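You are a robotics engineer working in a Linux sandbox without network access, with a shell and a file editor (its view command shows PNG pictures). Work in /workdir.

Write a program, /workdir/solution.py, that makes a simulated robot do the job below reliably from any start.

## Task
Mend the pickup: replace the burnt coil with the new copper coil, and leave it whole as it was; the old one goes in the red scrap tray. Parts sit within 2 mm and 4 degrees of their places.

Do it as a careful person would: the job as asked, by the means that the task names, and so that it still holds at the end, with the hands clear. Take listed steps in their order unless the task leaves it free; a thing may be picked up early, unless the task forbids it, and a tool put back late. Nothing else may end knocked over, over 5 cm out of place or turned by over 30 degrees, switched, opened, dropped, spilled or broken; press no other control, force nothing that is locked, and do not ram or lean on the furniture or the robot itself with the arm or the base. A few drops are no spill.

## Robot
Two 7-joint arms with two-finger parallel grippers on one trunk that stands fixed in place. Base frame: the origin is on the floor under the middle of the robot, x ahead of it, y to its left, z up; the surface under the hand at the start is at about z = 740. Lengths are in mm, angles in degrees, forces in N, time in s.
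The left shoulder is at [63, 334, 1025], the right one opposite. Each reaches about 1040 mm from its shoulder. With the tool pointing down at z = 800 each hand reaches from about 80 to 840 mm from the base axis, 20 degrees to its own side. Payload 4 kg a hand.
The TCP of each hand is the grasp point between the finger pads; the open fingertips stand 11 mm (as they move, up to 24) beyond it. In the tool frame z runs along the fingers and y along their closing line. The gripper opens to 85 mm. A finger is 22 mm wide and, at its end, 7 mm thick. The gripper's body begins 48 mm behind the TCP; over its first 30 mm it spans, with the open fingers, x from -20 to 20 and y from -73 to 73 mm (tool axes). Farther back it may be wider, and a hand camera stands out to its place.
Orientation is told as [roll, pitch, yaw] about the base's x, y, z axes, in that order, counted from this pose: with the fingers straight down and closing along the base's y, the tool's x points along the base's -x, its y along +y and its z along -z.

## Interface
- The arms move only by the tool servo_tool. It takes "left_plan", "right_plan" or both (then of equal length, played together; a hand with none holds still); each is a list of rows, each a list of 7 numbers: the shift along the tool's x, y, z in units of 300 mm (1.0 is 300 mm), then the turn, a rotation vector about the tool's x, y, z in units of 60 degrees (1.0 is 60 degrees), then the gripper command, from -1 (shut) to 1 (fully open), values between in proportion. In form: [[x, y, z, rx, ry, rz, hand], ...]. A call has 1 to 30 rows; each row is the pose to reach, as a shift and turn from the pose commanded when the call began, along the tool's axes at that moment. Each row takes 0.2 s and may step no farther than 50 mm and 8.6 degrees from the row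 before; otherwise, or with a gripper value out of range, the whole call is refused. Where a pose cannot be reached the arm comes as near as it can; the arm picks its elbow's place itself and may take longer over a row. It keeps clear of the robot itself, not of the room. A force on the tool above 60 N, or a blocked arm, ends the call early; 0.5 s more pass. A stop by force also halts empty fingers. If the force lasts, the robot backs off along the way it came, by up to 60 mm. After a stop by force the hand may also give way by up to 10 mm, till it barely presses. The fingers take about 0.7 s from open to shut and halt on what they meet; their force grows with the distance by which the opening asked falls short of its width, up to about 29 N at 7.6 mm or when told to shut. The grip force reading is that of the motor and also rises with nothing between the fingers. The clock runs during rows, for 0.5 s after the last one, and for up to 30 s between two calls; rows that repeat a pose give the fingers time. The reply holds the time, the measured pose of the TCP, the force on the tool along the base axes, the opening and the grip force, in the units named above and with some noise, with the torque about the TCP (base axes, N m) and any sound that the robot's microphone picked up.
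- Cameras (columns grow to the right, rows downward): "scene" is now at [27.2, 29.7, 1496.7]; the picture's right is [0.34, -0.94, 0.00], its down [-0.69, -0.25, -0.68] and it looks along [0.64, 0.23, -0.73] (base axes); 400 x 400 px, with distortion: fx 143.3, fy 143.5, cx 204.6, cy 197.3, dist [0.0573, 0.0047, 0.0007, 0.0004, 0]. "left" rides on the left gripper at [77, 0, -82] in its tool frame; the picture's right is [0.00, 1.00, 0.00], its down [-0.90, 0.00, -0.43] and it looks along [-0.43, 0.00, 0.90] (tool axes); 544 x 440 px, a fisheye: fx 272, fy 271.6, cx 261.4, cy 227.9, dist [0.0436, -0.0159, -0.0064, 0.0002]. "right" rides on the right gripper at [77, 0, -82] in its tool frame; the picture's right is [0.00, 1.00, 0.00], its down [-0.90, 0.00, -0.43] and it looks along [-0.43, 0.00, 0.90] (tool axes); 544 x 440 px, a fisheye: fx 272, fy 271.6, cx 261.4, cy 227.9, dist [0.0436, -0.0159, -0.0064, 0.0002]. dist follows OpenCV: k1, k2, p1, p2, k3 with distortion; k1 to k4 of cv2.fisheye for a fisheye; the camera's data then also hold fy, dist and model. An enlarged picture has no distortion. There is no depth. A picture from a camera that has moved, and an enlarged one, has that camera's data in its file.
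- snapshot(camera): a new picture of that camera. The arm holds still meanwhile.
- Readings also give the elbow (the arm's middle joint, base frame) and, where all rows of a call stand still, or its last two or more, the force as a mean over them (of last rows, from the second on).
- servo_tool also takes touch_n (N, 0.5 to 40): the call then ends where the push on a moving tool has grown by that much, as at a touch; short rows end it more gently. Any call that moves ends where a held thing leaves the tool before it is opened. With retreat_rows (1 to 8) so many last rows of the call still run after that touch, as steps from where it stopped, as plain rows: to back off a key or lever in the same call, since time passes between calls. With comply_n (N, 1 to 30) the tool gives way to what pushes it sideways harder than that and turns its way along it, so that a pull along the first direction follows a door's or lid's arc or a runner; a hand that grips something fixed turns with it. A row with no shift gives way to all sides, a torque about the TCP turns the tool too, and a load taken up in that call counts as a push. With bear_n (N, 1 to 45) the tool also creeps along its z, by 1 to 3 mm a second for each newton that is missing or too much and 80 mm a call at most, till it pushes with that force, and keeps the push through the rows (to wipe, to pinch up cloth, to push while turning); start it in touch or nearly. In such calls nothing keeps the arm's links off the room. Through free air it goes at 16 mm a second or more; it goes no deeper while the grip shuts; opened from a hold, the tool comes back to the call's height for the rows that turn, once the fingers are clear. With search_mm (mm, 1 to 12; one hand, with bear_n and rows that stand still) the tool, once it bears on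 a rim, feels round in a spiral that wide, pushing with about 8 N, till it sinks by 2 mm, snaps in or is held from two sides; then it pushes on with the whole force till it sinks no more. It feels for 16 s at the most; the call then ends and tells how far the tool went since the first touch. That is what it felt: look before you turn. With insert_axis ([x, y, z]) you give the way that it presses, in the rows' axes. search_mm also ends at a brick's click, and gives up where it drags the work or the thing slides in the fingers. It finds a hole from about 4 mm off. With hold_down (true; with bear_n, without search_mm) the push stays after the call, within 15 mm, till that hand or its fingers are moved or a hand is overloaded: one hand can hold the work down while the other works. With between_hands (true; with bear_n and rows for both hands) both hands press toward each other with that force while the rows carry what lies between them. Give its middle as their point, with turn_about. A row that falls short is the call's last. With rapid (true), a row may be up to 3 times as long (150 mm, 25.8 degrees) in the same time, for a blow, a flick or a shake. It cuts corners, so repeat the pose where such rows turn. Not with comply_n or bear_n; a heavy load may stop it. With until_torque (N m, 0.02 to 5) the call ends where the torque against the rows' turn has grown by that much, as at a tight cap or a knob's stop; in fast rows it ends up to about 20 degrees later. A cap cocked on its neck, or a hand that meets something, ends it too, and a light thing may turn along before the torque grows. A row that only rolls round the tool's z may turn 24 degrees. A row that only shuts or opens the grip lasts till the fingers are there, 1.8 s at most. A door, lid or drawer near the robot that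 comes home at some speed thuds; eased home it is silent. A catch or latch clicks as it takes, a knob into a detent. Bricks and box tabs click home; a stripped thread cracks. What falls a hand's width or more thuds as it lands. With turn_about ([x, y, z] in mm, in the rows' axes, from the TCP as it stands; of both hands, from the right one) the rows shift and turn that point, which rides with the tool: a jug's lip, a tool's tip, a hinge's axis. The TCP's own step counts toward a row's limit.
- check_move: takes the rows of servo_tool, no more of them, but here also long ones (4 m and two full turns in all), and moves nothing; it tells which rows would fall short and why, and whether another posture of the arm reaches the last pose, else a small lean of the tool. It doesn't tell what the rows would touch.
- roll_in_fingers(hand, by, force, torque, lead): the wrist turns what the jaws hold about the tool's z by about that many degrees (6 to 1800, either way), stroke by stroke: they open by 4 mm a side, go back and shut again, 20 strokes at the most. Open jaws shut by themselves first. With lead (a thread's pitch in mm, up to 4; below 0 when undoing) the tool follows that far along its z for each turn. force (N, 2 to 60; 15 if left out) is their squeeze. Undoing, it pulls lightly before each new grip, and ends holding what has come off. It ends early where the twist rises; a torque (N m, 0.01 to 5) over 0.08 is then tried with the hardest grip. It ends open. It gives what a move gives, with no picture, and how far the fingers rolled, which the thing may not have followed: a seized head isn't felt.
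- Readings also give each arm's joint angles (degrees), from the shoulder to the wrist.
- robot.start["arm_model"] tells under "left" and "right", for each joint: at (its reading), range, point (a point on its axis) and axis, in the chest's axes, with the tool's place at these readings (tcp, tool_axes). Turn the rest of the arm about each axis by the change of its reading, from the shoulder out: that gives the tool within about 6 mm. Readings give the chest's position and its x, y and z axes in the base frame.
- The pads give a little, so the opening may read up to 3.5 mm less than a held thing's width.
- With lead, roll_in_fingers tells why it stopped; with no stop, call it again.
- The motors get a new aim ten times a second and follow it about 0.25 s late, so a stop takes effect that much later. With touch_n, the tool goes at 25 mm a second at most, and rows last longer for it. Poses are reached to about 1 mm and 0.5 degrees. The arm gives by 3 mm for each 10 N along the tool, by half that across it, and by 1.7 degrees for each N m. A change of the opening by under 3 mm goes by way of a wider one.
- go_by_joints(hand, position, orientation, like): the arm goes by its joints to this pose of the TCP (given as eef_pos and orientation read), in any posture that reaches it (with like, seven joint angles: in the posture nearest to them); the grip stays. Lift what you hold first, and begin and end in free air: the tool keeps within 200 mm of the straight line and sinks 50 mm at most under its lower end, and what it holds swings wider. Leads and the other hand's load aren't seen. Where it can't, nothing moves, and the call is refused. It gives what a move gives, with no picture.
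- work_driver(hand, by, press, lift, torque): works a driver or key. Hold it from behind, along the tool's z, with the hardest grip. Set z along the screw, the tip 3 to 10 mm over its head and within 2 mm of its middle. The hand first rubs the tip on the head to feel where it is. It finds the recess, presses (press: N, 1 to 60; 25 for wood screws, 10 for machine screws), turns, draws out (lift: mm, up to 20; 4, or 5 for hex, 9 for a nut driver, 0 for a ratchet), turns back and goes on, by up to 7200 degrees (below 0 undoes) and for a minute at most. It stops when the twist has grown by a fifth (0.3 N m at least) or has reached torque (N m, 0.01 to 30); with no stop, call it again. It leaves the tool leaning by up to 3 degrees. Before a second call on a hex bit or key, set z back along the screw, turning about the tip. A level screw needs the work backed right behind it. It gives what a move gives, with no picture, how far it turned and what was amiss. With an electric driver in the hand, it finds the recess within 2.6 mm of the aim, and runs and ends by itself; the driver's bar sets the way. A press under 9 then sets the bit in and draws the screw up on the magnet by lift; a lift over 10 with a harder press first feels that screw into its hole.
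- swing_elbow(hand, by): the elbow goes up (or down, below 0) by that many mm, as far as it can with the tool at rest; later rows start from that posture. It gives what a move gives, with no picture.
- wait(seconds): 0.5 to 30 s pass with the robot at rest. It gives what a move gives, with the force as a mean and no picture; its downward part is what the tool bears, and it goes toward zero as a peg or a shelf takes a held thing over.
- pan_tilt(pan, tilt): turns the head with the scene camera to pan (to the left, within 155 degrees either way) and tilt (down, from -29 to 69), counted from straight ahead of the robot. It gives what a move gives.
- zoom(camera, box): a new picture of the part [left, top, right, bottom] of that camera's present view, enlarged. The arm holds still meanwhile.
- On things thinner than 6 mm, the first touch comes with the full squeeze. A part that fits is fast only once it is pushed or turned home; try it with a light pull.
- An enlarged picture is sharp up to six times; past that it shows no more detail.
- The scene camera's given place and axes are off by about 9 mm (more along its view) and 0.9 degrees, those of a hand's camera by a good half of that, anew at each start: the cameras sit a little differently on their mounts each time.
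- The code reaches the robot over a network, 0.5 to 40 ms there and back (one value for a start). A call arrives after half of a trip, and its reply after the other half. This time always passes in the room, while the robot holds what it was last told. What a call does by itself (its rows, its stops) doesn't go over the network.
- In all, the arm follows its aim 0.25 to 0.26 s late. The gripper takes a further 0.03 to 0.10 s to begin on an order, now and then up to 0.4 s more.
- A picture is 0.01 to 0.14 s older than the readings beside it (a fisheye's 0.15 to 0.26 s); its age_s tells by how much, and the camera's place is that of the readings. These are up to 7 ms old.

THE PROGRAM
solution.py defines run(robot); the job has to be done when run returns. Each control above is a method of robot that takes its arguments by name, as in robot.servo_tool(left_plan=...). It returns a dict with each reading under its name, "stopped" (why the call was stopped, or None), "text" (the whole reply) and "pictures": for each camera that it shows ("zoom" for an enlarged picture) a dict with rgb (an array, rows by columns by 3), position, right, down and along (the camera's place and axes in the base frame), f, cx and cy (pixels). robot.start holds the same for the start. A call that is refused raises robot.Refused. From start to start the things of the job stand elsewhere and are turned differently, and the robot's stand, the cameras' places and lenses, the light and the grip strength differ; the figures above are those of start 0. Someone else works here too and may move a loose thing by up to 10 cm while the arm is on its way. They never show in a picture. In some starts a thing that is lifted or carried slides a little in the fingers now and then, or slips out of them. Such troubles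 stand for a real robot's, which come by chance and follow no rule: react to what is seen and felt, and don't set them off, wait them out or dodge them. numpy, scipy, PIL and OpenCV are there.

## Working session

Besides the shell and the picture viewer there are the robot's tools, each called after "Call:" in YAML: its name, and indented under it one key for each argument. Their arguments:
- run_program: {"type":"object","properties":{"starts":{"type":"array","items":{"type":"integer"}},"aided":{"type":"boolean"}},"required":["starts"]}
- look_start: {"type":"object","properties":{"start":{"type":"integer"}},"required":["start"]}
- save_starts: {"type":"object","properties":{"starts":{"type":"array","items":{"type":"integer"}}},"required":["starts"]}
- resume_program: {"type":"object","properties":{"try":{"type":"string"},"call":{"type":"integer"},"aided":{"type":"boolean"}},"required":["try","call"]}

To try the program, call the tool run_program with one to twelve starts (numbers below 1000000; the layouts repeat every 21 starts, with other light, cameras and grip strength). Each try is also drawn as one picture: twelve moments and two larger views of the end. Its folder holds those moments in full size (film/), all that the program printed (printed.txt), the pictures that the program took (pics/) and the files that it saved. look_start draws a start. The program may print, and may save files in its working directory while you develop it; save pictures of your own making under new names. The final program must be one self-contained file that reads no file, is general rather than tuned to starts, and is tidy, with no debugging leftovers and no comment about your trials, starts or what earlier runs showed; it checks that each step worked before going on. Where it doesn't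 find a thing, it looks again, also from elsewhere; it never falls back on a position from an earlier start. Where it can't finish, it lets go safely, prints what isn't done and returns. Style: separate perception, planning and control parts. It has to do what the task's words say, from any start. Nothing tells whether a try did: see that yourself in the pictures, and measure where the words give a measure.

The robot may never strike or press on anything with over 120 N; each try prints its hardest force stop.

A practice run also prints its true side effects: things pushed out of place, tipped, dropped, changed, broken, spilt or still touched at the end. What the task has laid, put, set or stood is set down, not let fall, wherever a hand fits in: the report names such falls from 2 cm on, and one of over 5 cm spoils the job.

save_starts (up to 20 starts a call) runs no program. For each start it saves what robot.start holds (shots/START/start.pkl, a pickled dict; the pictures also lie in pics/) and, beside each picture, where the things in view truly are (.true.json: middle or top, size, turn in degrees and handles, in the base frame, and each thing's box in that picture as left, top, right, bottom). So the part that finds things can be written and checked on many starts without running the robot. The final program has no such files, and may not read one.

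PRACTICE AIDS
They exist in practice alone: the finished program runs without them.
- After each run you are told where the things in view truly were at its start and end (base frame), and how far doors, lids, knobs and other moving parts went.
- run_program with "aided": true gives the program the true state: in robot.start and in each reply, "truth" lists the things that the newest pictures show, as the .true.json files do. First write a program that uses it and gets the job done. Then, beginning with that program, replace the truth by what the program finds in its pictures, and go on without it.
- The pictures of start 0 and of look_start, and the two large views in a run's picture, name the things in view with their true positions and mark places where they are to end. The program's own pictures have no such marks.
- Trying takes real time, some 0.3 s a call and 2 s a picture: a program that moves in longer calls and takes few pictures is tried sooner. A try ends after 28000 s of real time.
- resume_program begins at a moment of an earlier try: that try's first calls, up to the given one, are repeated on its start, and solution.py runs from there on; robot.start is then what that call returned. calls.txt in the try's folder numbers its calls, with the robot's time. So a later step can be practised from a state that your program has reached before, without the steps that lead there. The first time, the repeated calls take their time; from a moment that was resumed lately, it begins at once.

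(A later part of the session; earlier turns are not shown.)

```bash
cd /workdir && cat src/e_job.py; cat dev/harness.py dev/stage3.py dev/ed.py dev/lib.py dev/st.py
```

```text
# ----------------------------------------------------------------------------------------------
# The job
# ----------------------------------------------------------------------------------------------

PIN_LENGTH = PIN_HEIGHT - PLATE_HEIGHT
ATTEMPTS = 10


class Repair:
    """The steps of the repair. Each looks before it acts and checks what it has done."""

    def __init__(self, robot):
        self.arm = Arm(robot)
        self.bench = None
        self.held = None
        self.in_hand = None
        self.blocked_grasps = []
        self.caution = {}

    # Moving

    def body(self):
        """Points of the hand and of what it holds, in the tool's frame."""
        points = hand_points(self.arm.width)
        if not self.held:
            return points
        return np.vstack([points, apply(self.in_hand, self.held.layer(self.held.height))])

    def check_hold(self):
        """Keep track of the held part; if it has left the fingers, it fell along the last move."""
        part, places = self.held, self.bench.places
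        if part:
            last, places[part] = places[part], self.arm.tool @ self.in_hand
            if abs(self.arm.width - part.width) > 6:
                self.held = None
                places[part] = frame(*(last + places[part])[:3, 3] / 2, rz=yaw_of(places[part]))
                raise Mishap(f"the {part.name} slipped from the fingers")

    def travel(self, goal):
        """Go over the known things to a pose. After a bump, back off and feel the way from then."""
        for _ in range(3):
            start = self.arm.tool
            path = self.bench.route(start, goal, self.body(), self.held,
                                    step=14.0 if self.held else 25.0)
            stopped = self.arm.follow(path, **self.caution)
            self.check_hold()
            if stopped and not self.arm.lost_hold:
                self.caution = {"touch_n": 8}
                self.arm.follow(self.bench.route(self.arm.tool, start, self.body(), self.held))
                raise Mishap("the arm met something on its way")
            if apart(self.arm.tool, goal)[0] < 5:
                return
        raise Mishap("the arm does not reach that far")

    def hover(self, tool, least=0.0):
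        self.travel(self.bench.above(tool, self.body(), self.held, least))

    # Looking

    def spot(self, view, part):
        """Note where a part is if a whole picture shows it; tells whether it does."""
        bench = self.bench
        if part is TRAY:
            seen = find_tray(view, bench.z, bench.places.get(TRAY))
        else:
            seen = find_part(view, part, bench.z, bench.far_x)
            if not seen and has_shade_of(view, part, bench.seats[part]):
                seen = find_on_pins(view, part, bench.seats[part])
        if seen:
            bench.note(part, seen)
        return bool(seen)

    def spot_others(self, view, part):
        for other in (TRAY, NEW_COIL, COVER):
            if other is not part:
                self.spot(view, other)

    def search(self, part):
        """Look for a part from here, then from one place after another."""
        if self.spot(self.arm.snapshot(), part):
            return
        self.hover(self.arm.tool, least=30)
        self.arm.set_opening(FULL_OPENING)
        last, close_ups = self.bench.places.get(part), []
        for pose in survey_poses(last):
            self.travel(pose)
            if self.spot(self.arm.snapshot(), part):
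                return
            if last is not None and part is not TRAY and len(close_ups) < 3:
                close_ups.append(self.arm.close_up(apply(last, part.corners()), 55))
                if self.spot(close_ups[-1], part):
                    return
        for view in close_ups:
            self.spot_others(view, part)
            if self.bench.note_on_edge(view, part):
                return
        raise Mishap(f"the {part.name} is nowhere to be seen")

    def sight(self, part):
        """A close look at where a part is thought to be; notes its exact pose if it is there."""
        last = self.bench.places[part]
        view = self.arm.close_up(apply(last, part.corners()), 15)
        seen = self.bench.off_seat(part) < 6 and find_on_pins(view, part, self.bench.seats[part])
        seen = seen or confirm_part(view, self.bench.looks[part], last)
        if seen:
            self.bench.note(part, seen)
        return bool(seen)

    def look_at_held(self):
        """Measure how the held part sits in the fingers; tells whether it could be made out."""
        expected = self.arm.tool @ self.in_hand
        view = self.arm.close_up(apply(expected, self.held.corners()), 15)
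        seen = find_in_fingers(view, self.bench.looks[self.held], expected)
        if seen:
            self.in_hand = inverse(self.arm.tool) @ seen.pose
        else:
            self.arm.rest()
        self.check_hold()
        return bool(seen)

    # Taking and laying down

    def approach(self, part):
        """Stand over a part and see it from close by, following it if it has moved."""
        for _ in range(5):
            if tilt_of(self.bench.places[part]) > 45:
                self.drag_clear(part)
                continue
            last = self.bench.places[part]
            self.hover(self.bench.grasp(part).tool, least=25)
            self.arm.set_opening(part.width + 14)
            if not self.sight(part):
                self.search(part)
            elif max(apart(last, self.bench.places[part])) < 8:
                return
        raise Mishap(f"the {part.name} cannot be made out from close by")

    def drag_clear(self, part):
        """Draw a part that is hemmed in or stands on edge into the open, under the fingertips."""
        tool, shift = self.bench.drag(part)
        self.hover(tool)
        self.arm.set_opening(0)
        if self.arm.feel(tool, force=4):
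            pressing = raised(self.arm.tool, -2)
            self.arm.go(pressing)
            self.arm.go(frame(*shift) @ pressing, step=4, touch_n=20)
        self.bench.places[part] = frame(*shift) @ self.bench.places[part]
        self.hover(self.arm.tool, least=40)
        self.arm.set_opening(part.width + 14)
        self.search(part)

    def grip(self, part):
        """Grip a part that has just been seen from close by."""
        grasp = self.bench.grasp(part, self.blocked_grasps)
        if grasp.gap < 0 or len(self.blocked_grasps) >= 2:
            self.blocked_grasps = []
            self.drag_clear(part)
            raise Mishap(f"the fingers do not fit beside the {part.name}")
        self.arm.set_opening(grasp.opening)
        if apart(self.arm.tool, grasp.tool)[1] > 10:
            self.hover(grasp.tool, least=20)
        ready = grasp.tool @ frame(z=-part.height - 2)
        blocked = self.arm.go(ready, step=4, touch_n=6)
        if not blocked:
            self.arm.settle(ready, within=np.clip(grasp.gap / 2, 0.5, 1.5))
            blocked = self.arm.feel(grasp.tool, force=5)
        if blocked and self.arm.tool[2, 3] > grasp.tool[2, 3] + 3:
            self.blocked_grasps.append(grasp.tool)
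            raise Mishap(f"the fingers met something on the way down to the {part.name}")
        self.shut_on(part)
        self.blocked_grasps = []

    def shut_on(self, part):
        self.arm.set_opening(0)
        if abs(self.arm.width - part.width) > 3.5:
            self.arm.set_opening(np.clip(self.arm.width + 6, part.width + 6, FULL_OPENING))
            self.blocked_grasps.append(self.arm.tool)
            raise Mishap(f"the fingers missed the {part.name}")
        self.held = part
        self.in_hand = squared_by_pads(inverse(self.arm.tool) @ self.bench.places[part])

    def lift(self):
        """Draw the held part straight up, by more than the pins' length."""
        stopped = self.arm.go(raised(self.arm.tool, PIN_LENGTH + 4), step=2.5)
        self.check_hold()
        if stopped:
            raise Mishap(f"the {self.held.name} does not come away")
        self.look_at_held()

    def let_go(self):
        self.arm.set_opening(self.held.width + 8)
        self.held = None
        self.hover(self.arm.tool, least=25)

    def lay_down(self, spot):
        """Lower the held part till it touches, and let go."""
        margin = 7 if self.look_at_held() else self.held.length / 2
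        tool = leaned_into_reach(spot @ inverse(self.in_hand))
        touched = (self.arm.go(raised(tool, 6), step=4, touch_n=3)
                   or self.arm.feel(raised(tool, -8), force=3))
        self.check_hold()
        if not touched or self.arm.tool[2, 3] > tool[2, 3] + margin:
            self.bench.note_taken(spot)
            raise Mishap(f"the {self.held.name} did not come down where it should")
        self.let_go()

    def put_by(self):
        """Lay the held part on bare bench, making sure from close by that the spot is free."""
        for _ in range(3):
            spot = self.bench.free_spot(self.held, self.bench.places[self.held])
            self.hover(spot @ inverse(self.in_hand))
            self.spot_others(self.arm.snapshot(), self.held)
            if self.bench.gaps(spot[None, :3, 3], self.held)[0] > 60:
                break
        self.lay_down(spot)

    def put_in_tray(self):
        """Lay the held coil in the tray, following the tray if it has moved."""
        for _ in range(4):
            last = self.bench.places[TRAY]
            self.hover(self.bench.tray_spot(self.in_hand) @ inverse(self.in_hand))
            if not self.spot(self.arm.snapshot(), TRAY):
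                break
            if max(apart(last, self.bench.places[TRAY])) < 5:
                self.lay_down(self.bench.tray_spot(self.in_hand))
                return
        self.put_by()
        self.search(TRAY)
        raise Mishap("the scrap tray was not where it had been")

    def turn_over(self):
        """Turn the held part over on bare bench: up on its end, and with a new grip down again."""
        part = self.held
        spot = self.bench.turning_spot(part, self.in_hand)
        self.hover(spot @ inverse(self.in_hand))
        self.lay_down(spot)
        lying, standing, aloft = ((*spot[:2, 3], self.bench.z + height / 2)
                                  for height in (part.height, part.length, part.length + 20))
        self.arm.set_opening(part.width + 14)
        for middle, goal in ((lying, standing), (standing, lying)):
            if self.arm.go(swung(middle, 55), step=4, touch_n=8):
                raise Mishap(f"the hand met something beside the {part.name}")
            self.shut_on(part)
            self.arm.go(swung(aloft, 55))
            self.arm.go(swung(aloft, -35))
            self.check_hold()
            self.arm.feel(raised(swung(goal, -35), -5), force=3)
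            self.check_hold()
            self.arm.set_opening(part.width + 14)
            self.held = None
        self.bench.places[part], self.bench.looks[part] = spot @ frame(rz=180), part
        self.arm.go(swung(aloft, 0))

    def seat(self, push):
        """Bring the held part over the pins, slide it down them and press it home."""
        part, seat = self.held, self.bench.seats[self.held]
        for _ in range(5):
            self.hover(seat @ inverse(self.in_hand))
            if not self.look_at_held():
                break
            home = seat @ inverse(self.in_hand)
            self.arm.settle(raised(home, PIN_LENGTH + 2), within=0.4)
            self.arm.feel(raised(home, PIN_LENGTH / 2), force=5)
            self.check_hold()
            if self.arm.tool[2, 3] < home[2, 3] + NEW_COIL.height - 2:
                self.arm.press(home[2, 3], push)
                self.check_hold()
                if self.sight(part) and self.bench.off_seat(part) < 4:
                    return
        raise Mishap(f"the {part.name} does not go down the pins")

    def recover(self):
        """Back off upward; a part that is still held is laid down, to be taken anew."""
        if self.bench:
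            self.hover(self.arm.tool, least=5)
            if self.held:
                self.put_by()

    # The steps

    def find_pickup(self):
        """Find the cover on its jig, and by looking at it from all sides, how the camera sits."""
        stow_right_arm(self.arm.robot)
        overviews = survey_poses()
        self.arm.go(frame(*READY_POSITION, *turn_of(self.arm.tool)), step=25)
        self.arm.go_by_joints(overviews[0])
        for pose in overviews:
            self.arm.go(pose, step=25)
            seen = find_part(self.arm.snapshot(), COVER, NOMINAL_BENCH_Z)
            if seen:
                break
        else:
            raise Mishap("the pickup is nowhere to be seen")
        views, poses = [], []
        for pose in calibration_poses(seen.pose):
            self.arm.go(pose, step=25)
            view = self.arm.close_up(apply(seen.pose, COVER.corners()), 18)
            close = find_part(view, COVER, NOMINAL_BENCH_Z)
            if close:
                views.append(view)
                poses.append(close.pose)
        if len(views) < 5:
            raise Mishap("the cover cannot be made out from close by")
        mount, cover, misfit = calibrate(views, poses)
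        if misfit > 1.5:
            raise Mishap("the pictures of the cover do not agree")
        self.arm.mount, self.bench = mount, Bench(cover)

    def survey(self):
        """Find the tray and the new coil, and where the bench is bare."""
        self.travel(survey_poses()[0])
        overview = self.arm.snapshot()
        for part in (TRAY, NEW_COIL):
            if not self.spot(overview, part):
                self.search(part)
        self.bench.note_clutter(overview)

    def remove_cover(self):
        self.approach(COVER)
        self.grip(COVER)
        self.lift()
        self.put_by()

    def scrap_old_coil(self):
        self.approach(OLD_COIL)
        if self.bench.off_seat(OLD_COIL) < 3:
            way_round = yaw_of(self.bench.places[OLD_COIL])
            self.bench.seats[NEW_COIL] = facing(self.bench.seats[OLD_COIL], way_round)
        if not self.bench.in_tray(OLD_COIL):
            self.grip(OLD_COIL)
            self.lift()
            self.put_in_tray()
            if not (self.sight(OLD_COIL) and self.bench.in_tray(OLD_COIL)):
                raise Mishap("the burnt coil is not seen in the tray")

    def fit_new_coil(self):
        self.approach(NEW_COIL)
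        if not self.bench.is_home(NEW_COIL):
            self.grip(NEW_COIL)
            self.lift()
            self.seat(push=8)
            self.let_go()
            if not (self.sight(NEW_COIL) and self.bench.is_home(NEW_COIL)):
                raise Mishap("the copper coil is not seen on its seat")

    def fit_cover(self):
        self.approach(COVER)
        if self.bench.looks[COVER] is UPTURNED_COVER:
            self.grip(COVER)
            self.lift()
            self.turn_over()
            raise Mishap("the cover lay upside down and had to be turned over")
        if not (self.bench.is_home(COVER) and "snap" in self.arm.last_sound):
            self.grip(COVER)
            self.lift()
            self.seat(push=12)
            self.let_go()
            if "snap" not in self.arm.last_sound:
                raise Mishap("the cover has not snapped on")
            if not (self.sight(COVER) and self.bench.is_home(COVER)):
                raise Mishap("the cover is not seen on its seat")

    def withdraw(self):
        """Take the empty hand clear of the work."""
        self.recover()
        if self.bench:
            self.travel(survey_poses()[0])

    def persist(self, step):
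        """Try a step till it has worked; tells whether it has."""
        for attempt in range(ATTEMPTS):
            try:
                if attempt:
                    self.recover()
                step()
                return True
            except (Mishap, self.arm.robot.Refused) as trouble:
                print(f"Trouble: {trouble}.")
        return False


def run(robot):
    repair = Repair(robot)
    steps = [(repair.find_pickup, "finding the pickup"),
             (repair.survey, "finding the scrap tray and the copper coil"),
             (repair.remove_cover, "taking the cover off"),
             (repair.scrap_old_coil, "laying the burnt coil in the scrap tray"),
             (repair.fit_new_coil, "fitting the copper coil"),
             (repair.fit_cover, "snapping the cover back on")]
    while steps and repair.persist(steps[0][0]):
        del steps[0]
    undone = [words for _, words in steps]
    if not repair.persist(repair.withdraw):
        undone.append("taking the hand clear")
    print(f"Not done: {', '.join(undone)}." if undone else "The pickup is mended.")


# ======== development harness (not part of the final program) ========
import pickle as _pk, time as _tm, traceback as _tb, functools as _ft
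_LOG = open('log.txt', 'w'); _VIEWS = []; _N = [0]; _D = [0]; _TR = {}
def _P(p): return '[%.1f %.1f %.1f | %.1f %.1f %.1f]' % (*p[:3, 3], *turn_of(inverse(levelled(p)) @ p)[:2], yaw_of(p))
_print = print
def _log(*a): _print('  ' * _D[0], *a, file=_LOG, flush=True)
def _s(v):
    if isinstance(v, Part): return v.name
    if isinstance(v, np.ndarray) and v.shape == (4, 4): return _P(v if v[2, 2] > 0 else v @ FINGERS_DOWN)
    if isinstance(v, Sighting): return '%s o%.2f h%.2f' % (_P(v.pose), v.outline, v.holes)
    if isinstance(v, Grasp): return '%s open %.0f gap %.1f cost %.1f' % (_s(v.tool), v.opening, v.gap, v.cost)
    if isinstance(v, View): return 'view'
    if isinstance(v, (tuple, list)): return '(' + ', '.join(map(_s, v[:3])) + ')'
    if isinstance(v, float): return '%.2f' % v
    return str(v)[:40]
class _Robot:
    def __init__(s, r): s._r = r; s.start = r.start; s.Refused = r.Refused; s.last = r.start
    def __getattr__(s, n):
        f = getattr(s._r, n)
        def call(**k):
            try: r = f(**k)
            except s.Refused as e:
                _log('REFUSED', n, e); raise
            _N[0] += 1
            o = {a: b for a, b in k.items() if a not in ('left_plan', 'camera', 'like', 'position', 'orientation')}
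            if 'left_eef_pos' in r:
                s.last = r
                ex = [x[:150] for x in r['text'].split('\n') if not x.startswith(('t:', 'left_', 'right_', 'chest', 'head', 'left joints', 'right joints'))]
                ex = ['LEFT:%s' % ('left the tool' in str(r['stopped'])) if 'left the tool' in x else 'TOUCH' if 'changed by as much' in x else x for x in ex]
                _log('#%d' % _N[0], n[:5], len(k.get('left_plan', '')), o or '', 't', r['t'], r['left_eef_pos'], r['left_orientation'], 'F', r['left_force'], 'w', r['left_gripper_width'], *ex)
            elif r.get('pictures'):
                _log('#%d' % _N[0], n, 'view', len(_VIEWS))
                p = dict(list(r['pictures'].values())[0]); p['rgb'] = cv2.imencode('.png', p['rgb'])[1]
                _VIEWS.append(dict(pic=p, pos=s.last['left_eef_pos'], rpy=s.last['left_orientation'], call=_N[0], truth=r.get('truth'), mount=_ARM[0].mount, width=s.last['left_gripper_width']))
            for t in r.get('truth') or []:
                if t['name'] in ('copper coil', 'burnt coil', 'pickup cover', 'red scrap tray'):
                    v = (t['centre'], t['yaw'], t['tilt'])
                    if _TR.get(t['name']) != v: _TR[t['name']] = v; _log('      truth', t['name'], *v)
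            return r
        return call
def _trace(f, name):
    @_ft.wraps(f)
    def g(*a, **k):
        leaf = not isinstance(a[0], Repair); t0 = _tm.process_time()
        if not leaf: _log('>', name, *[_s(x) for x in a if isinstance(x, (Part, np.ndarray))])
        _D[0] += 1
        try: r = f(*a, **k)
        except Mishap as e:
            if not getattr(e, 'told', 0): _log('MISHAP', e); e.told = 1
            raise
        finally: _D[0] -= 1
        if leaf: _log('<', name, *[x.name for x in a if isinstance(x, Part)], _s(r), '%.1fs' % (_tm.process_time() - t0))
        if name == 'find_in_fingers' and r: _log('  in hand', _s(FINGERS_DOWN @ inverse(a[0].tool) @ r.pose))
        return r
    return g
for _n, _f in list(vars(Repair).items()):
    if callable(_f) and _n not in ('__init__', 'body', 'check_hold', 'travel', 'hover', 'spot', 'spot_others', 'persist', 'shut_on', 'sight', 'look_at_held'): setattr(Repair, _n, _trace(_f, _n))
Bench.grasp = _trace(Bench.grasp, 'grasp'); Bench.drag = _trace(Bench.drag, 'drag')
for _n in ('find_part', 'calibrate', 'find_tray', 'confirm_part', 'find_on_pins', 'find_in_fingers', 'find_strays'): globals()[_n] = _trace(globals()[_n], _n)
_ARM = []; _ai = Arm.__init__
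def _arm_init(s, r): _ai(s, r); _ARM[:] = [s]
Arm.__init__ = _arm_init
_run = run
def run(robot):
    t = _tm.process_time()
    try: _run(_Robot(robot))
    except Exception as e: _log(_tb.format_exc()); print('CRASH', repr(e))
    finally: _pk.dump(_VIEWS, open('views.pkl', 'wb')); _log('cpu', _tm.process_time() - t)

# ---- practice scenes: a part is let go at an awkward place beside the jig, then the job goes on ----
import os as _os
_PLAN = {}
_lift = Repair.lift
def _staged_lift(r):
    _lift(r)
    part = r.held
    if not _PLAN:
        _PLAN['rng'] = np.random.default_rng(int(r.arm.lens['rgb'].sum()) + SEED); _PLAN.update({p: 1 for p in WHICH})
    if _PLAN.get(part):
        _PLAN[part] -= 1; g = _PLAN['rng']
        y = g.uniform(3, 42) * g.choice((-1, 1))
        goal = facing(r.bench.seats[part], yaw_of(r.bench.places[part])) @ frame(g.uniform(-1, 1) * abs(y), y, rz=g.uniform(-1, 1) * abs(y) * .6)
        r.travel(leaned_into_reach(at_height(goal, r.bench.z + 57.5 + part.height) @ inverse(r.in_hand)))
        _log('STAGED', part.name, 'y %.0f' % y)
        r.arm.set_opening(part.width + 16); r.arm.go(raised(r.arm.tool, 15)); r.arm.set_opening(0); r.check_hold()
Repair.lift = _staged_lift
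def print(*a):
    _log('PRINT', *a)
    if not a[0].startswith('Trouble'): _print(*a)
SEED, WHICH = 0, (COVER, OLD_COIL, NEW_COIL)
G='/workdir/src/a_geometry.py'; P='/workdir/src/b_perception.py'; L='/workdir/src/c_planning.py'; C='/workdir/src/d_control.py'; J='/workdir/src/e_job.py'; H='/workdir/dev/harness.py'
def sub(f,a,b):
    s=open(f).read(); assert s.count(a)==1,(f,a[:60],s.count(a)); open(f,'w').write(s.replace(a,b))
def between(f,a,b,new):
    s=open(f).read(); assert s.count(a)==1,(f,a,s.count(a)); i=s.index(a); j=s.index(b,i+1) if b else len(s); open(f,'w').write(s[:i]+new+s[j:])
import glob,pickle,time,sys
exec(''.join(open(f).read() for f in sorted(glob.glob('/workdir/src/*.py'))))
np.set_printoptions(precision=2, suppress=True, linewidth=200)
def V(s,m=None):
    if 'pic' in s:
        p=dict(s['pic']); p['rgb']=cv2.imdecode(p['rgb'],1)
        T=frame(*s['pos'],*Rotation.from_euler('xyz',s['rpy'],degrees=True).as_rotvec(degrees=True))@FINGERS_DOWN
        return View(p,T,s['mount'] if m is None else m)
    T=np.eye(4); T[:3,:3]=s['R']; T[:3,3]=s['tcp']; return View(s,T,NOMINAL_MOUNT if m is None else m)
def P(p): return np.r_[p[:3,3],turn_of(inverse(levelled(p))@p)[:2],yaw_of(p)]
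def SS(s): return s and '%s o%.2f h%.2f'%(P(s.pose),s.outline,s.holes)
def load(run): return pickle.load(open(glob.glob(f'/workdir/runs/{run}/views.pkl')[0],'rb'))
NAMES={'cover':'pickup cover','copper coil':'copper coil','burnt coil':'burnt coil','scrap tray':'red scrap tray'}
def true_pose(s,part):
    for t in s.get('truth') or []:
        if t['name']==NAMES[part.name]: return frame(*t['centre'],rz=t['yaw'])@frame(z=part.height/2)
def img(v,*drawn,size=500,label=None):
    im=v.image.clip(0,255).astype(np.uint8)[...,::-1].copy(); k=size/max(im.shape[:2]); im=cv2.resize(im,None,fx=k,fy=k,interpolation=cv2.INTER_AREA if k<1 else cv2.INTER_CUBIC)
    for (part,pose),c in zip(drawn,((0,255,0),(255,0,255),(255,255,0),(0,0,255))):
        for q in draw_part(v,part,pose)[1]: cv2.circle(im,tuple(int(x) for x in ((q+.5)*k-.5)*8),6,c,-1,cv2.LINE_AA,3)
    out=np.zeros((size,size,3),np.uint8); out[:im.shape[0],:im.shape[1]]=im[:size,:size]
    if label is not None: cv2.putText(out,str(label),(4,16),0,.55,(0,255,255),1)
    return out
def sheet(ims,cols=3,out='/tmp/m.png'):
    ims=list(ims)
    while len(ims)%cols: ims.append(ims[0]*0)
    cv2.imwrite(out,np.vstack([np.hstack(ims[i:i+cols]) for i in range(0,len(ims),cols)]))
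import re
def logged(run):
    """(view index, function, part, pose or None) for each logged perception call."""
    out=[]; vi=None
    for l in open(glob.glob(f'/workdir/runs/{run}/log.txt')[0]):
        m=re.search(r'(zoom|snapshot) view (\d+)',l)
        if m: vi=int(m[2])
        m=re.search(r'< (find_\w+|confirm_part) (cover|burnt coil|copper coil)? ?(None|\[.*?\])',l)
        if m:
            part={'cover':COVER,'burnt coil':OLD_COIL,'copper coil':NEW_COIL,None:TRAY}[m[2]]; pose=None
            if m[3]!='None':
                x=[float(a) for a in m[3].strip('[]').replace('|','').split()]; pose=frame(*x[:3],rz=x[5])@frame(rx=x[3],ry=x[4])
            out.append((vi,m[1],part,pose))
    return out
def runs(pat): return [d.split('/')[-2] for d in sorted(glob.glob(f'/workdir/runs/{pat}/views.pkl'))]
import sys,glob,re
for f in sorted(glob.glob(f'/workdir/runs/{sys.argv[1]}/log.txt')):
    L=open(f).read().split('\n'); out=[]; T={}
    for i,l in enumerate(L):
        m=re.search(r'truth (.*?) (\[.*)',l)
        if m: T[m[1].replace('pickup ','')]=m[2].replace('.0','')
        m=re.search(r'STAGED (.*) y (.*)',l)
        if m: out.append(f'\n  {m[1]} y{m[2]}'); cur=m[1]
        m=re.search(r'PRINT Trouble: the (.*)\.',l)
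        if m: out.append('-> '+T.get(m[1].split(' slipped')[0],'') if 'slipped' in m[1] else re.sub(r'\b(the|burnt|copper|coil|cover|fingers|on|is|to|be) ?','',m[1])[:22]+';')
        if '> drag_clear' in l: out.append('DRAG')
        if 'Traceback' in l: out.append('CRASH')
        if 'PRINT Not' in l: out.append('FAILED')
    print(f.split('/')[-2],*out)
```

```bash
cd /workdir && python3 dev/st.py '021*' && grep -nE '^\s*(> |< |MISHAP|STAGED|truth)' runs/021_start2/log.txt | sed 's/  */ /g' | cut -c1-130 | sed -n 20,230p
```

```text
021_start2 
  cover y19 -> [841, 239, 758] -66 90 cannot made out from c; DRAG 
  burnt coil y-23 -> [667, 236, 753] -93 25 met something way down; met something way down; DRAG do not fit side ; DRAG do not fit side ; 
  copper coil y-25 -> [773, 257, 747] 67 180
42: < find_on_pins cover [705.1 250.1 790.2 | -0.5 0.0 -89.4] o1.00 h1.00 0.1s
43: > grip cover
44: < grasp cover [705.1 250.1 797.0 | 0.5 -0.0 90.6] open 51 gap 3.0 cost 0.9 0.0s
48: > lift
50: truth pickup cover [705.0, 249.0, 801.0] -90.0 0
51: truth burnt coil [705.0, 249.0, 777.0] -90.0 0
53: < find_in_fingers cover [705.8 249.3 811.4 | -0.8 0.2 -89.3] o1.00 h0.91 0.1s
56: truth pickup cover [723.0, 248.0, 807.0] -96.0 1
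57: STAGED cover y 19
59: truth pickup cover [841.0, 239.0, 758.0] -66.0 90
62: MISHAP the cover slipped from the fingers
64: > recover
66: > remove_cover
67: > approach cover
68: < grasp cover [723.6 248.4 831.8 | 0.0 0.0 84.2] open 51 gap 20.5 cost 1.0 0.0s
72: < confirm_part cover None 0.1s
73: > search cover
75: < find_part cover None 0.2s
80: < find_part cover None 0.1s
82: < find_part cover None 0.8s
85: < find_part cover None 0.1s
87: < find_part cover None 1.6s
90: < find_part cover None 0.1s
92: < find_part cover None 0.9s
95: < find_part cover None 0.1s
98: < find_part cover [828.2 235.2 777.5 | -1.4 8.0 108.8] o0.72 h0.70 0.3s
99: < grasp cover [826.0 236.3 784.1 | -6.0 10.2 108.1] open 51 gap 18.2 cost 1.7 0.1s
103: < confirm_part cover None 0.1s
104: > search cover
106: < find_part cover None 0.1s
111: < find_part cover None 0.1s
113: < find_part cover None 0.1s
116: < find_part cover None 0.1s
118: < find_part cover None 0.0s
121: < find_part cover None 0.1s
123: < find_part cover None 0.9s
126: < find_part cover None 0.0s
129: < find_part cover [826.8 235.7 778.9 | 1.8 -9.2 -72.2] o0.69 h0.77 0.3s
130: < grasp cover [824.9 236.9 785.4 | -5.4 10.9 107.2] open 51 gap 19.7 cost 1.7 0.1s
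134: < confirm_part cover None 0.1s
135: > search cover
137: < find_part cover None 0.1s
142: < find_part cover None 0.1s
144: < find_part cover None 0.1s
147: < find_part cover None 0.1s
149: < find_part cover None 0.0s
152: < find_part cover None 0.1s
154: < find_part cover None 0.8s
157: < find_part cover None 0.1s
160: < find_part cover [829.0 234.3 776.4 | 1.3 -3.0 -67.7] o0.67 h0.73 0.3s
161: < grasp cover [826.4 234.9 783.0 | -7.4 6.5 111.8] open 51 gap 17.0 cost 1.7 0.1s
165: < confirm_part cover None 0.1s
166: > search cover
168: < find_part cover None 0.1s
173: < find_part cover None 0.1s
175: < find_part cover None 0.1s
178: < find_part cover None 0.1s
180: < find_part cover None 0.0s
183: < find_part cover None 0.1s
185: < find_part cover None 0.8s
188: < find_part cover None 0.1s
191: < find_part cover [831.3 235.1 772.8 | -0.0 0.0 114.1] o0.69 h0.73 0.3s
192: < grasp cover [828.0 235.5 779.3 | -8.1 4.9 113.8] open 51 gap 13.3 cost 1.7 0.1s
196: < confirm_part cover None 0.1s
197: > search cover
199: < find_part cover None 0.1s
204: < find_part cover None 0.1s
206: < find_part cover None 0.1s
209: < find_part cover None 0.1s
211: < find_part cover None 0.0s
214: < find_part cover None 0.1s
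216: < find_part cover None 0.8s
219: < find_part cover None 0.0s
222: < find_part cover [829.3 235.6 777.3 | -2.1 -7.1 -70.3] o0.69 h0.80 0.3s
223: MISHAP the cover cannot be made out from close by
225: > recover
227: > remove_cover
228: > approach cover
229: < grasp cover [826.3 236.8 783.8 | -5.6 10.9 108.5] open 51 gap 18.0 cost 1.7 0.1s
233: < confirm_part cover None 0.1s
234: > search cover
236: < find_part cover None 0.1s
241: < find_part cover None 0.1s
243: < find_part cover None 0.1s
246: < find_part cover None 0.1s
248: < find_part cover None 0.0s
251: < find_part cover None 0.1s
253: < find_part cover None 0.8s
256: < find_part cover None 0.1s
259: < find_part cover [829.6 233.9 776.8 | 1.4 2.6 112.7] o0.64 h0.80 0.3s
260: < grasp cover [826.4 234.7 783.3 | -6.9 7.3 112.0] open 51 gap 17.4 cost 1.7 0.1s
264: < confirm_part cover None 0.1s
265: > search cover
267: < find_part cover None 0.1s
272: < find_part cover None 0.1s
274: < find_part cover None 0.1s
277: < find_part cover None 0.1s
279: < find_part cover None 0.0s
282: < find_part cover None 0.1s
284: < find_part cover None 0.8s
287: < find_part cover None 0.0s
290: < find_part cover [829.6 235.7 776.8 | 4.3 4.2 111.4] o0.75 h0.89 0.3s
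291: < grasp cover [826.0 236.9 783.3 | -5.9 9.7 110.2] open 51 gap 17.5 cost 1.7 0.1s
295: < confirm_part cover None 0.1s
296: > search cover
298: < find_part cover None 0.1s
303: < find_part cover None 0.1s
305: < find_part cover None 0.1s
308: < find_part cover None 0.1s
310: < find_part cover None 0.0s
313: < find_part cover None 0.1s
315: < find_part cover None 0.8s
318: < find_part cover None 0.1s
321: < find_part cover None 0.2s
324: < find_part cover None 0.1s
325: < find_tray None 0.0s
326: < find_part copper coil [767.5 140.1 758.1 | 0.0 0.0 -164.7] o1.00 h1.00 0.1s
327: < find_strays ([835.1 247.8 759.3 | 0.0 0.0 114.0]) 0.0s
328: > drag_clear cover
329: < drag cover ([831.6 248.2 764.5 | -8.6 5.0 113.6], [-22.84528852 -10.15346209 0. ]) 0.1s
332: truth pickup cover [841.0, 239.0, 759.0] -66.0 90
336: truth pickup cover [819.0, 230.0, 759.0] -66.0 90
338: truth pickup cover [818.0, 229.0, 795.0] -66.0 90
340: truth pickup cover [837.0, 243.0, 749.0] -79.0 0
341: > search cover
343: < find_part cover [836.4 242.7 758.8 | 0.0 0.0 -78.4] o0.97 h0.97 0.2s
344: < grasp cover [831.3 250.9 768.3 | -9.5 3.0 101.3] open 51 gap 2.0 cost 5.8 1.0s
347: < confirm_part cover [836.7 244.0 760.9 | -0.0 0.0 -78.3] o0.98 h0.96 0.1s
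348: > grip cover
349: < grasp cover [833.1 244.4 770.4 | -10.0 3.3 101.4] open 51 gap 3.9 cost 4.8 0.8s
353: truth pickup cover [837.0, 243.0, 750.0] -79.0 0
354: > lift
356: truth pickup cover [836.0, 243.0, 772.0] -79.0 0
358: < find_in_fingers cover None 8.4s
360: truth pickup cover [836.0, 243.0, 772.0] -79.0 1
361: > put_by
363: truth pickup cover [602.0, 250.0, 780.0] -79.0 10
365: truth pickup cover [602.0, 251.0, 782.0] -79.0 10
367: < find_tray None 0.1s
368: < find_part copper coil None 0.2s
369: > lay_down [602.0 252.0 760.0 | 0.0 0.0 -78.1]
371: truth pickup cover [602.0, 251.0, 781.0] -79.0 10
372: < find_in_fingers cover None 7.8s
375: truth pickup cover [602.0, 250.0, 755.0] -79.0 9
377: truth pickup cover [602.0, 250.0, 752.0] -78.0 9
378: > let_go
380: truth pickup cover [604.0, 251.0, 749.0] -78.0 0
382: > scrap_old_coil
383: > approach burnt coil
384: < grasp burnt coil [705.0 250.1 798.9 | 0.0 0.0 90.4] open 44 gap 4.5 cost 3.9 0.4s
388: < find_on_pins burnt coil [705.1 249.5 785.0 | -0.2 -0.1 -89.4] o0.91 h0.29 0.1s
389: > grip burnt coil
390: < grasp burnt coil [705.1 249.5 796.1 | 0.2 0.1 90.6] open 44 gap 1.7 cost 3.4 0.3s
394: truth burnt coil [706.0, 250.0, 777.0] -90.0 0
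395: > lift
397: truth burnt coil [706.0, 249.0, 799.0] -90.0 0
399: < find_in_fingers burnt coil [706.7 249.1 806.6 | -0.6 0.0 -89.4] o0.87 h0.88 0.1s
402: truth burnt coil [681.0, 236.0, 804.0] -90.0 1
403: STAGED burnt coil y -23
405: truth burnt coil [667.0, 236.0, 753.0] -93.0 25
408: MISHAP the burnt coil slipped from the fingers
410: > recover
412: > scrap_old_coil
413: > approach burnt coil
414: < grasp burnt coil [681.4 236.1 830.6 | 0.0 0.0 90.6] open 44 gap 18.7 cost 0.9 0.0s
418: < confirm_part burnt coil None 0.1s
419: > search burnt coil
421: < find_part burnt coil [663.2 235.8 760.3 | 23.9 -0.1 -92.1] o0.96 h1.00 0.4s
422: < grasp burnt coil [654.1 214.2 775.4 | -23.9 0.1 87.9] open 36 gap -0.0 cost 29.4 1.9s
425: < confirm_part burnt coil [662.9 236.6 760.3 | 24.1 -0.3 -92.2] o0.99 h0.99 0.1s
426: > grip burnt coil
427: < grasp burnt coil [653.7 215.0 775.4 | -24.1 0.3 87.8] open 36 gap 0.3 cost 26.7 2.0s
433: truth pickup cover [605.0, 251.0, 749.0] -78.0 0
434: MISHAP the fingers met something on the way down to the burnt coil
436: > recover
438: > scrap_old_coil
439: > approach burnt coil
440: < grasp burnt coil [653.7 215.0 775.4 | -24.1 0.3 87.8] open 36 gap 0.3 cost 26.7 2.0s
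444: < confirm_part burnt coil [662.7 236.2 759.9 | 24.1 -0.3 -92.2] o0.99 h0.99 0.1s
445: > grip burnt coil
446: < grasp burnt coil [653.8 220.6 775.0 | -24.1 0.3 87.8] open 36 gap 0.2 cost 26.6 2.0s
452: truth pickup cover [606.0, 250.0, 750.0] -78.0 0
453: MISHAP the fingers met something on the way down to the burnt coil
455: > recover
457: truth pickup cover [606.0, 250.0, 749.0] -78.0 0
458: > scrap_old_coil
459: > approach burnt coil
460: < grasp burnt coil [653.8 220.6 775.0 | -24.1 0.3 87.8] open 36 gap 0.2 cost 26.6 2.0s
464: < confirm_part burnt coil [662.8 236.4 760.1 | 24.2 -0.3 -92.2] o0.99 h1.00 0.1s
465: > grip burnt coil
466: < grasp burnt coil [654.1 228.8 775.2 | -24.2 0.3 87.8] open 36 gap -0.2 cost 29.1 2.1s
467: > drag_clear burnt coil
468: < drag burnt coil ([665.7 236.3 764.8 | 0.0 0.0 87.8], [-11.64964057 22.11980729 0. ]) 0.1s
473: truth burnt coil [667.0, 236.0, 753.0] -93.0 24
475: truth burnt coil [667.0, 236.0, 753.0] -92.0 23
477: truth burnt coil [662.0, 237.0, 747.0] -90.0 0
480: > search burnt coil
482: < find_part burnt coil [662.7 237.2 754.2 | -0.0 0.0 -89.1] o0.93 h0.99 0.4s
483: MISHAP the fingers do not fit beside the burnt coil
485: > recover
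487: > scrap_old_coil
488: > approach burnt coil
489: < grasp burnt coil [661.2 237.2 765.3 | 0.0 -0.0 90.9] open 36 gap -5.7 cost 66.0 2.2s
492: < confirm_part burnt coil [662.1 237.5 755.4 | -0.0 0.0 -89.2] o0.96 h0.99 0.1s
493: > grip burnt coil
494: < grasp burnt coil [660.6 237.5 766.5 | 0.0 -0.0 90.8] open 36 gap -5.1 cost 61.1 2.1s
495: > drag_clear burnt coil
496: < drag burnt coil ([662.1 237.5 764.8 | 0.0 0.0 90.8], [-12.80788749 21.46993288 0. ]) 0.1s
503: truth burnt coil [652.0, 257.0, 747.0] -90.0 0
505: truth burnt coil [651.0, 258.0, 747.0] -90.0 0
507: > search burnt coil
```

```bash
cd /workdir && sed -n '95,103p;327,372p;426,434p;467,480p' runs/021_start2/log.txt | sed 's/  */ /g' | cut -c1-170; cat dev/sv.py
```

```text
 < find_part cover None 0.1s
 #50 servo 10 t 94.0 [599.7, 169.3, 981.1] [-7.6, 13.1, 149.1] F [-0.4, -0.6, -0.6] w 85.1
 #51 snapshot view 19
 < find_part cover [828.2 235.2 777.5 | -1.4 8.0 108.8] o0.72 h0.70 0.3s
 < grasp cover [826.0 236.3 784.1 | -6.0 10.2 108.1] open 51 gap 18.2 cost 1.7 0.1s
 #52 servo 14 t 97.8 [825.2, 237.1, 808.7] [-5.8, 9.9, 108.1] F [0.1, -0.3, 0.2] w 85.1
 #53 servo 5 t 99.9 [825.2, 237.1, 808.8] [-5.8, 9.9, 108.2] F [-0.1, -0.7, 0.3] w 51.4
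 #54 zoom view 20
 < confirm_part cover None 0.1s
 < find_strays ([835.1 247.8 759.3 | 0.0 0.0 114.0]) 0.0s
 > drag_clear cover
 < drag cover ([831.6 248.2 764.5 | -8.6 5.0 113.6], [-22.84528852 -10.15346209 0. ]) 0.1s
 #188 servo 16 t 271.6 [833.1, 247.5, 797.0] [-9.3, 5.6, 113.6] F [-0.6, -0.1, 0.3] w 85.4
 #189 servo 5 t 273.9 [833.0, 247.5, 796.8] [-9.3, 5.6, 113.5] F [-0.1, -0.2, 0.5] w 19.2
 truth pickup cover [841.0, 239.0, 759.0] -66.0 90
 #190 servo 20 {'touch_n': 4} t 275.3 [833.0, 248.0, 796.8] [-9.3, 5.7, 113.6] F [-0.5, 0.7, 1.3] w 19.2 TOUCH
 #191 servo 3 t 276.4 [833.0, 248.1, 796.6] [-9.2, 5.6, 113.6] F [0.8, 1.2, 2.6] w 19.2
 #192 servo 9 {'touch_n': 20} t 278.7 [811.2, 238.9, 796.7] [-9.4, 5.6, 113.6] F [1.3, 1.1, 4.9] w 19.2
 truth pickup cover [819.0, 230.0, 759.0] -66.0 90
 #193 servo 5 t 280.2 [810.2, 237.4, 832.9] [-9.1, 5.5, 113.5] F [-0.2, 0.7, -0.2] w 19.2
 truth pickup cover [818.0, 229.0, 795.0] -66.0 90
 #194 servo 5 t 282.1 [810.2, 237.4, 832.8] [-9.1, 5.5, 113.5] F [0.5, -0.5, 0.4] w 51.0
 truth pickup cover [837.0, 243.0, 749.0] -79.0 0
 > search cover
 #195 snapshot view 91
 < find_part cover [836.4 242.7 758.8 | 0.0 0.0 -78.4] o0.97 h0.97 0.2s
 < grasp cover [831.3 250.9 768.3 | -9.5 3.0 101.3] open 51 gap 2.0 cost 5.8 1.0s
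 #196 servo 4 t 284.7 [830.9, 251.2, 807.4] [-10.0, 3.1, 101.3] F [0.7, -0.4, -0.6] w 51.0
 #197 zoom view 92
 < confirm_part cover [836.7 244.0 760.9 | -0.0 0.0 -78.3] o0.98 h0.96 0.1s
 > grip cover
 < grasp cover [833.1 244.4 770.4 | -10.0 3.3 101.4] open 51 gap 3.9 cost 4.8 0.8s
 #198 servo 7 {'touch_n': 6} t 287.5 [829.7, 245.0, 791.3] [-10.0, 3.1, 101.3] F [0.3, 0.5, 0.1] w 51.0
 #199 servo 17 {'touch_n': 5} t 291.4 [833.1, 244.7, 769.8] [-10.1, 3.6, 101.3] F [-0.2, -0.3, -0.4] w 51.0
 #200 servo 5 t 293.1 [833.2, 244.7, 769.9] [-10.1, 3.6, 101.3] F [0.1, -0.7, 0.5] w 38.4
 truth pickup cover [837.0, 243.0, 750.0] -79.0 0
 > lift
 #201 servo 11 t 295.8 [832.3, 245.0, 792.1] [-10.1, 3.6, 101.3] F [-0.8, 0.7, 0.1] w 38.4
 truth pickup cover [836.0, 243.0, 772.0] -79.0 0
 #202 zoom view 93
 < find_in_fingers cover None 8.4s
 #203 servo 3 t 305.4 [832.2, 244.9, 791.9] [-10.1, 3.6, 101.3] F [-0.4, 0.2, -0.2] w 38.4
 truth pickup cover [836.0, 243.0, 772.0] -79.0 1
 > put_by
 #204 servo 20 t 309.9 [602.1, 252.6, 801.1] [0.2, 3.5, 102.0] F [-0.9, -0.1, -0.3] w 38.4
 truth pickup cover [602.0, 250.0, 780.0] -79.0 10
 #205 servo 2 t 310.9 [601.9, 253.3, 802.0] [0.1, 3.4, 102.0] F [0.0, 0.2, -1.2] w 38.4
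 truth pickup cover [602.0, 251.0, 782.0] -79.0 10
 #206 snapshot view 94
 < find_tray None 0.1s
 < find_part copper coil None 0.2s
 > lay_down [602.0 252.0 760.0 | 0.0 0.0 -78.1]
 #207 zoom view 95
 truth pickup cover [602.0, 251.0, 781.0] -79.0 10
 < find_in_fingers cover None 7.8s
 > grip burnt coil
 < grasp burnt coil [653.7 215.0 775.4 | -24.1 0.3 87.8] open 36 gap 0.3 cost 26.7 2.0s
 #232 servo 5 t 359.9 [654.0, 214.5, 805.9] [-23.8, 0.0, 87.7] F [0.0, 0.0, -0.8] w 36.1
 #233 servo 7 {'touch_n': 6} t 361.9 [647.1, 214.5, 790.5] [-24.4, 0.4, 87.7] F [0.4, -0.1, -1.1] w 36.1
 #234 servo 3 {'touch_n': 8} t 363.0 [647.4, 215.7, 789.8] [-23.8, 0.0, 87.8] F [-0.3, 0.6, 0.3] w 36.1
 #235 servo 3 {'touch_n': 8} t 364.1 [647.2, 215.8, 789.7] [-24.4, 0.4, 87.8] F [0.5, -0.3, -0.2] w 36.1
 #236 servo 13 {'touch_n': 5} t 366.0 [650.1, 214.7, 786.6] [-24.4, 0.4, 87.8] F [0.2, 0.0, 2.5] w 36.1 TOUCH
 truth pickup cover [605.0, 251.0, 749.0] -78.0 0
 MISHAP the fingers met something on the way down to the burnt coil
 > drag_clear burnt coil
 < drag burnt coil ([665.7 236.3 764.8 | 0.0 0.0 87.8], [-11.64964057 22.11980729 0. ]) 0.1s
 #250 servo 6 t 392.2 [666.0, 237.2, 819.7] [-0.1, 0.2, 87.7] F [0.8, 0.5, 0.0] w 43.9
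 #251 servo 5 t 394.1 [666.1, 236.5, 820.2] [0.0, -0.2, 87.7] F [0.2, -0.2, -0.2] w 0.0
 #252 servo 20 {'touch_n': 4} t 398.6 [666.7, 236.5, 790.2] [0.0, -0.2, 87.7] F [-0.3, -0.1, 0.9] w 0.0
 #253 servo 19 {'touch_n': 4} t 400.3 [665.6, 235.9, 785.7] [-0.1, 0.3, 87.7] F [-0.2, -0.1, 1.1] w 0.0 TOUCH
 truth burnt coil [667.0, 236.0, 753.0] -93.0 24
 #254 servo 3 t 401.4 [665.9, 235.7, 785.7] [-0.2, 0.2, 87.7] F [-0.2, 0.4, 4.0] w 0.0
 truth burnt coil [667.0, 236.0, 753.0] -92.0 23
 #255 servo 9 {'touch_n': 20} t 403.8 [653.2, 258.7, 781.8] [-0.1, 0.3, 87.7] F [-0.1, -0.4, 0.6] w 0.0
 truth burnt coil [662.0, 237.0, 747.0] -90.0 0
 #256 servo 5 t 405.3 [653.2, 258.7, 821.5] [-0.1, 0.3, 87.7] F [0.2, 0.3, -1.2] w 0.0
 #257 servo 5 t 407.2 [653.2, 258.7, 821.4] [-0.1, 0.3, 87.7] F [-0.1, 0.1, 0.0] w 43.9
 > search burnt coil
exec(open('/workdir/dev/lib.py').read())
# sv.py cols size run:view,view ...
ims=[]
for a in sys.argv[3:]:
    r,vs=a.split(':'); S=load(r)
    ims+=[img(V(S[int(i)]),size=int(sys.argv[2]),label=f'{r} {i}') for i in vs.split(',')]
sheet(ims,int(sys.argv[1]))
```

```bash
cd /workdir && python3 dev/sv.py 3 480 '021_start2:16,19,20,91,92,93'
```

```text
(no output)
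```

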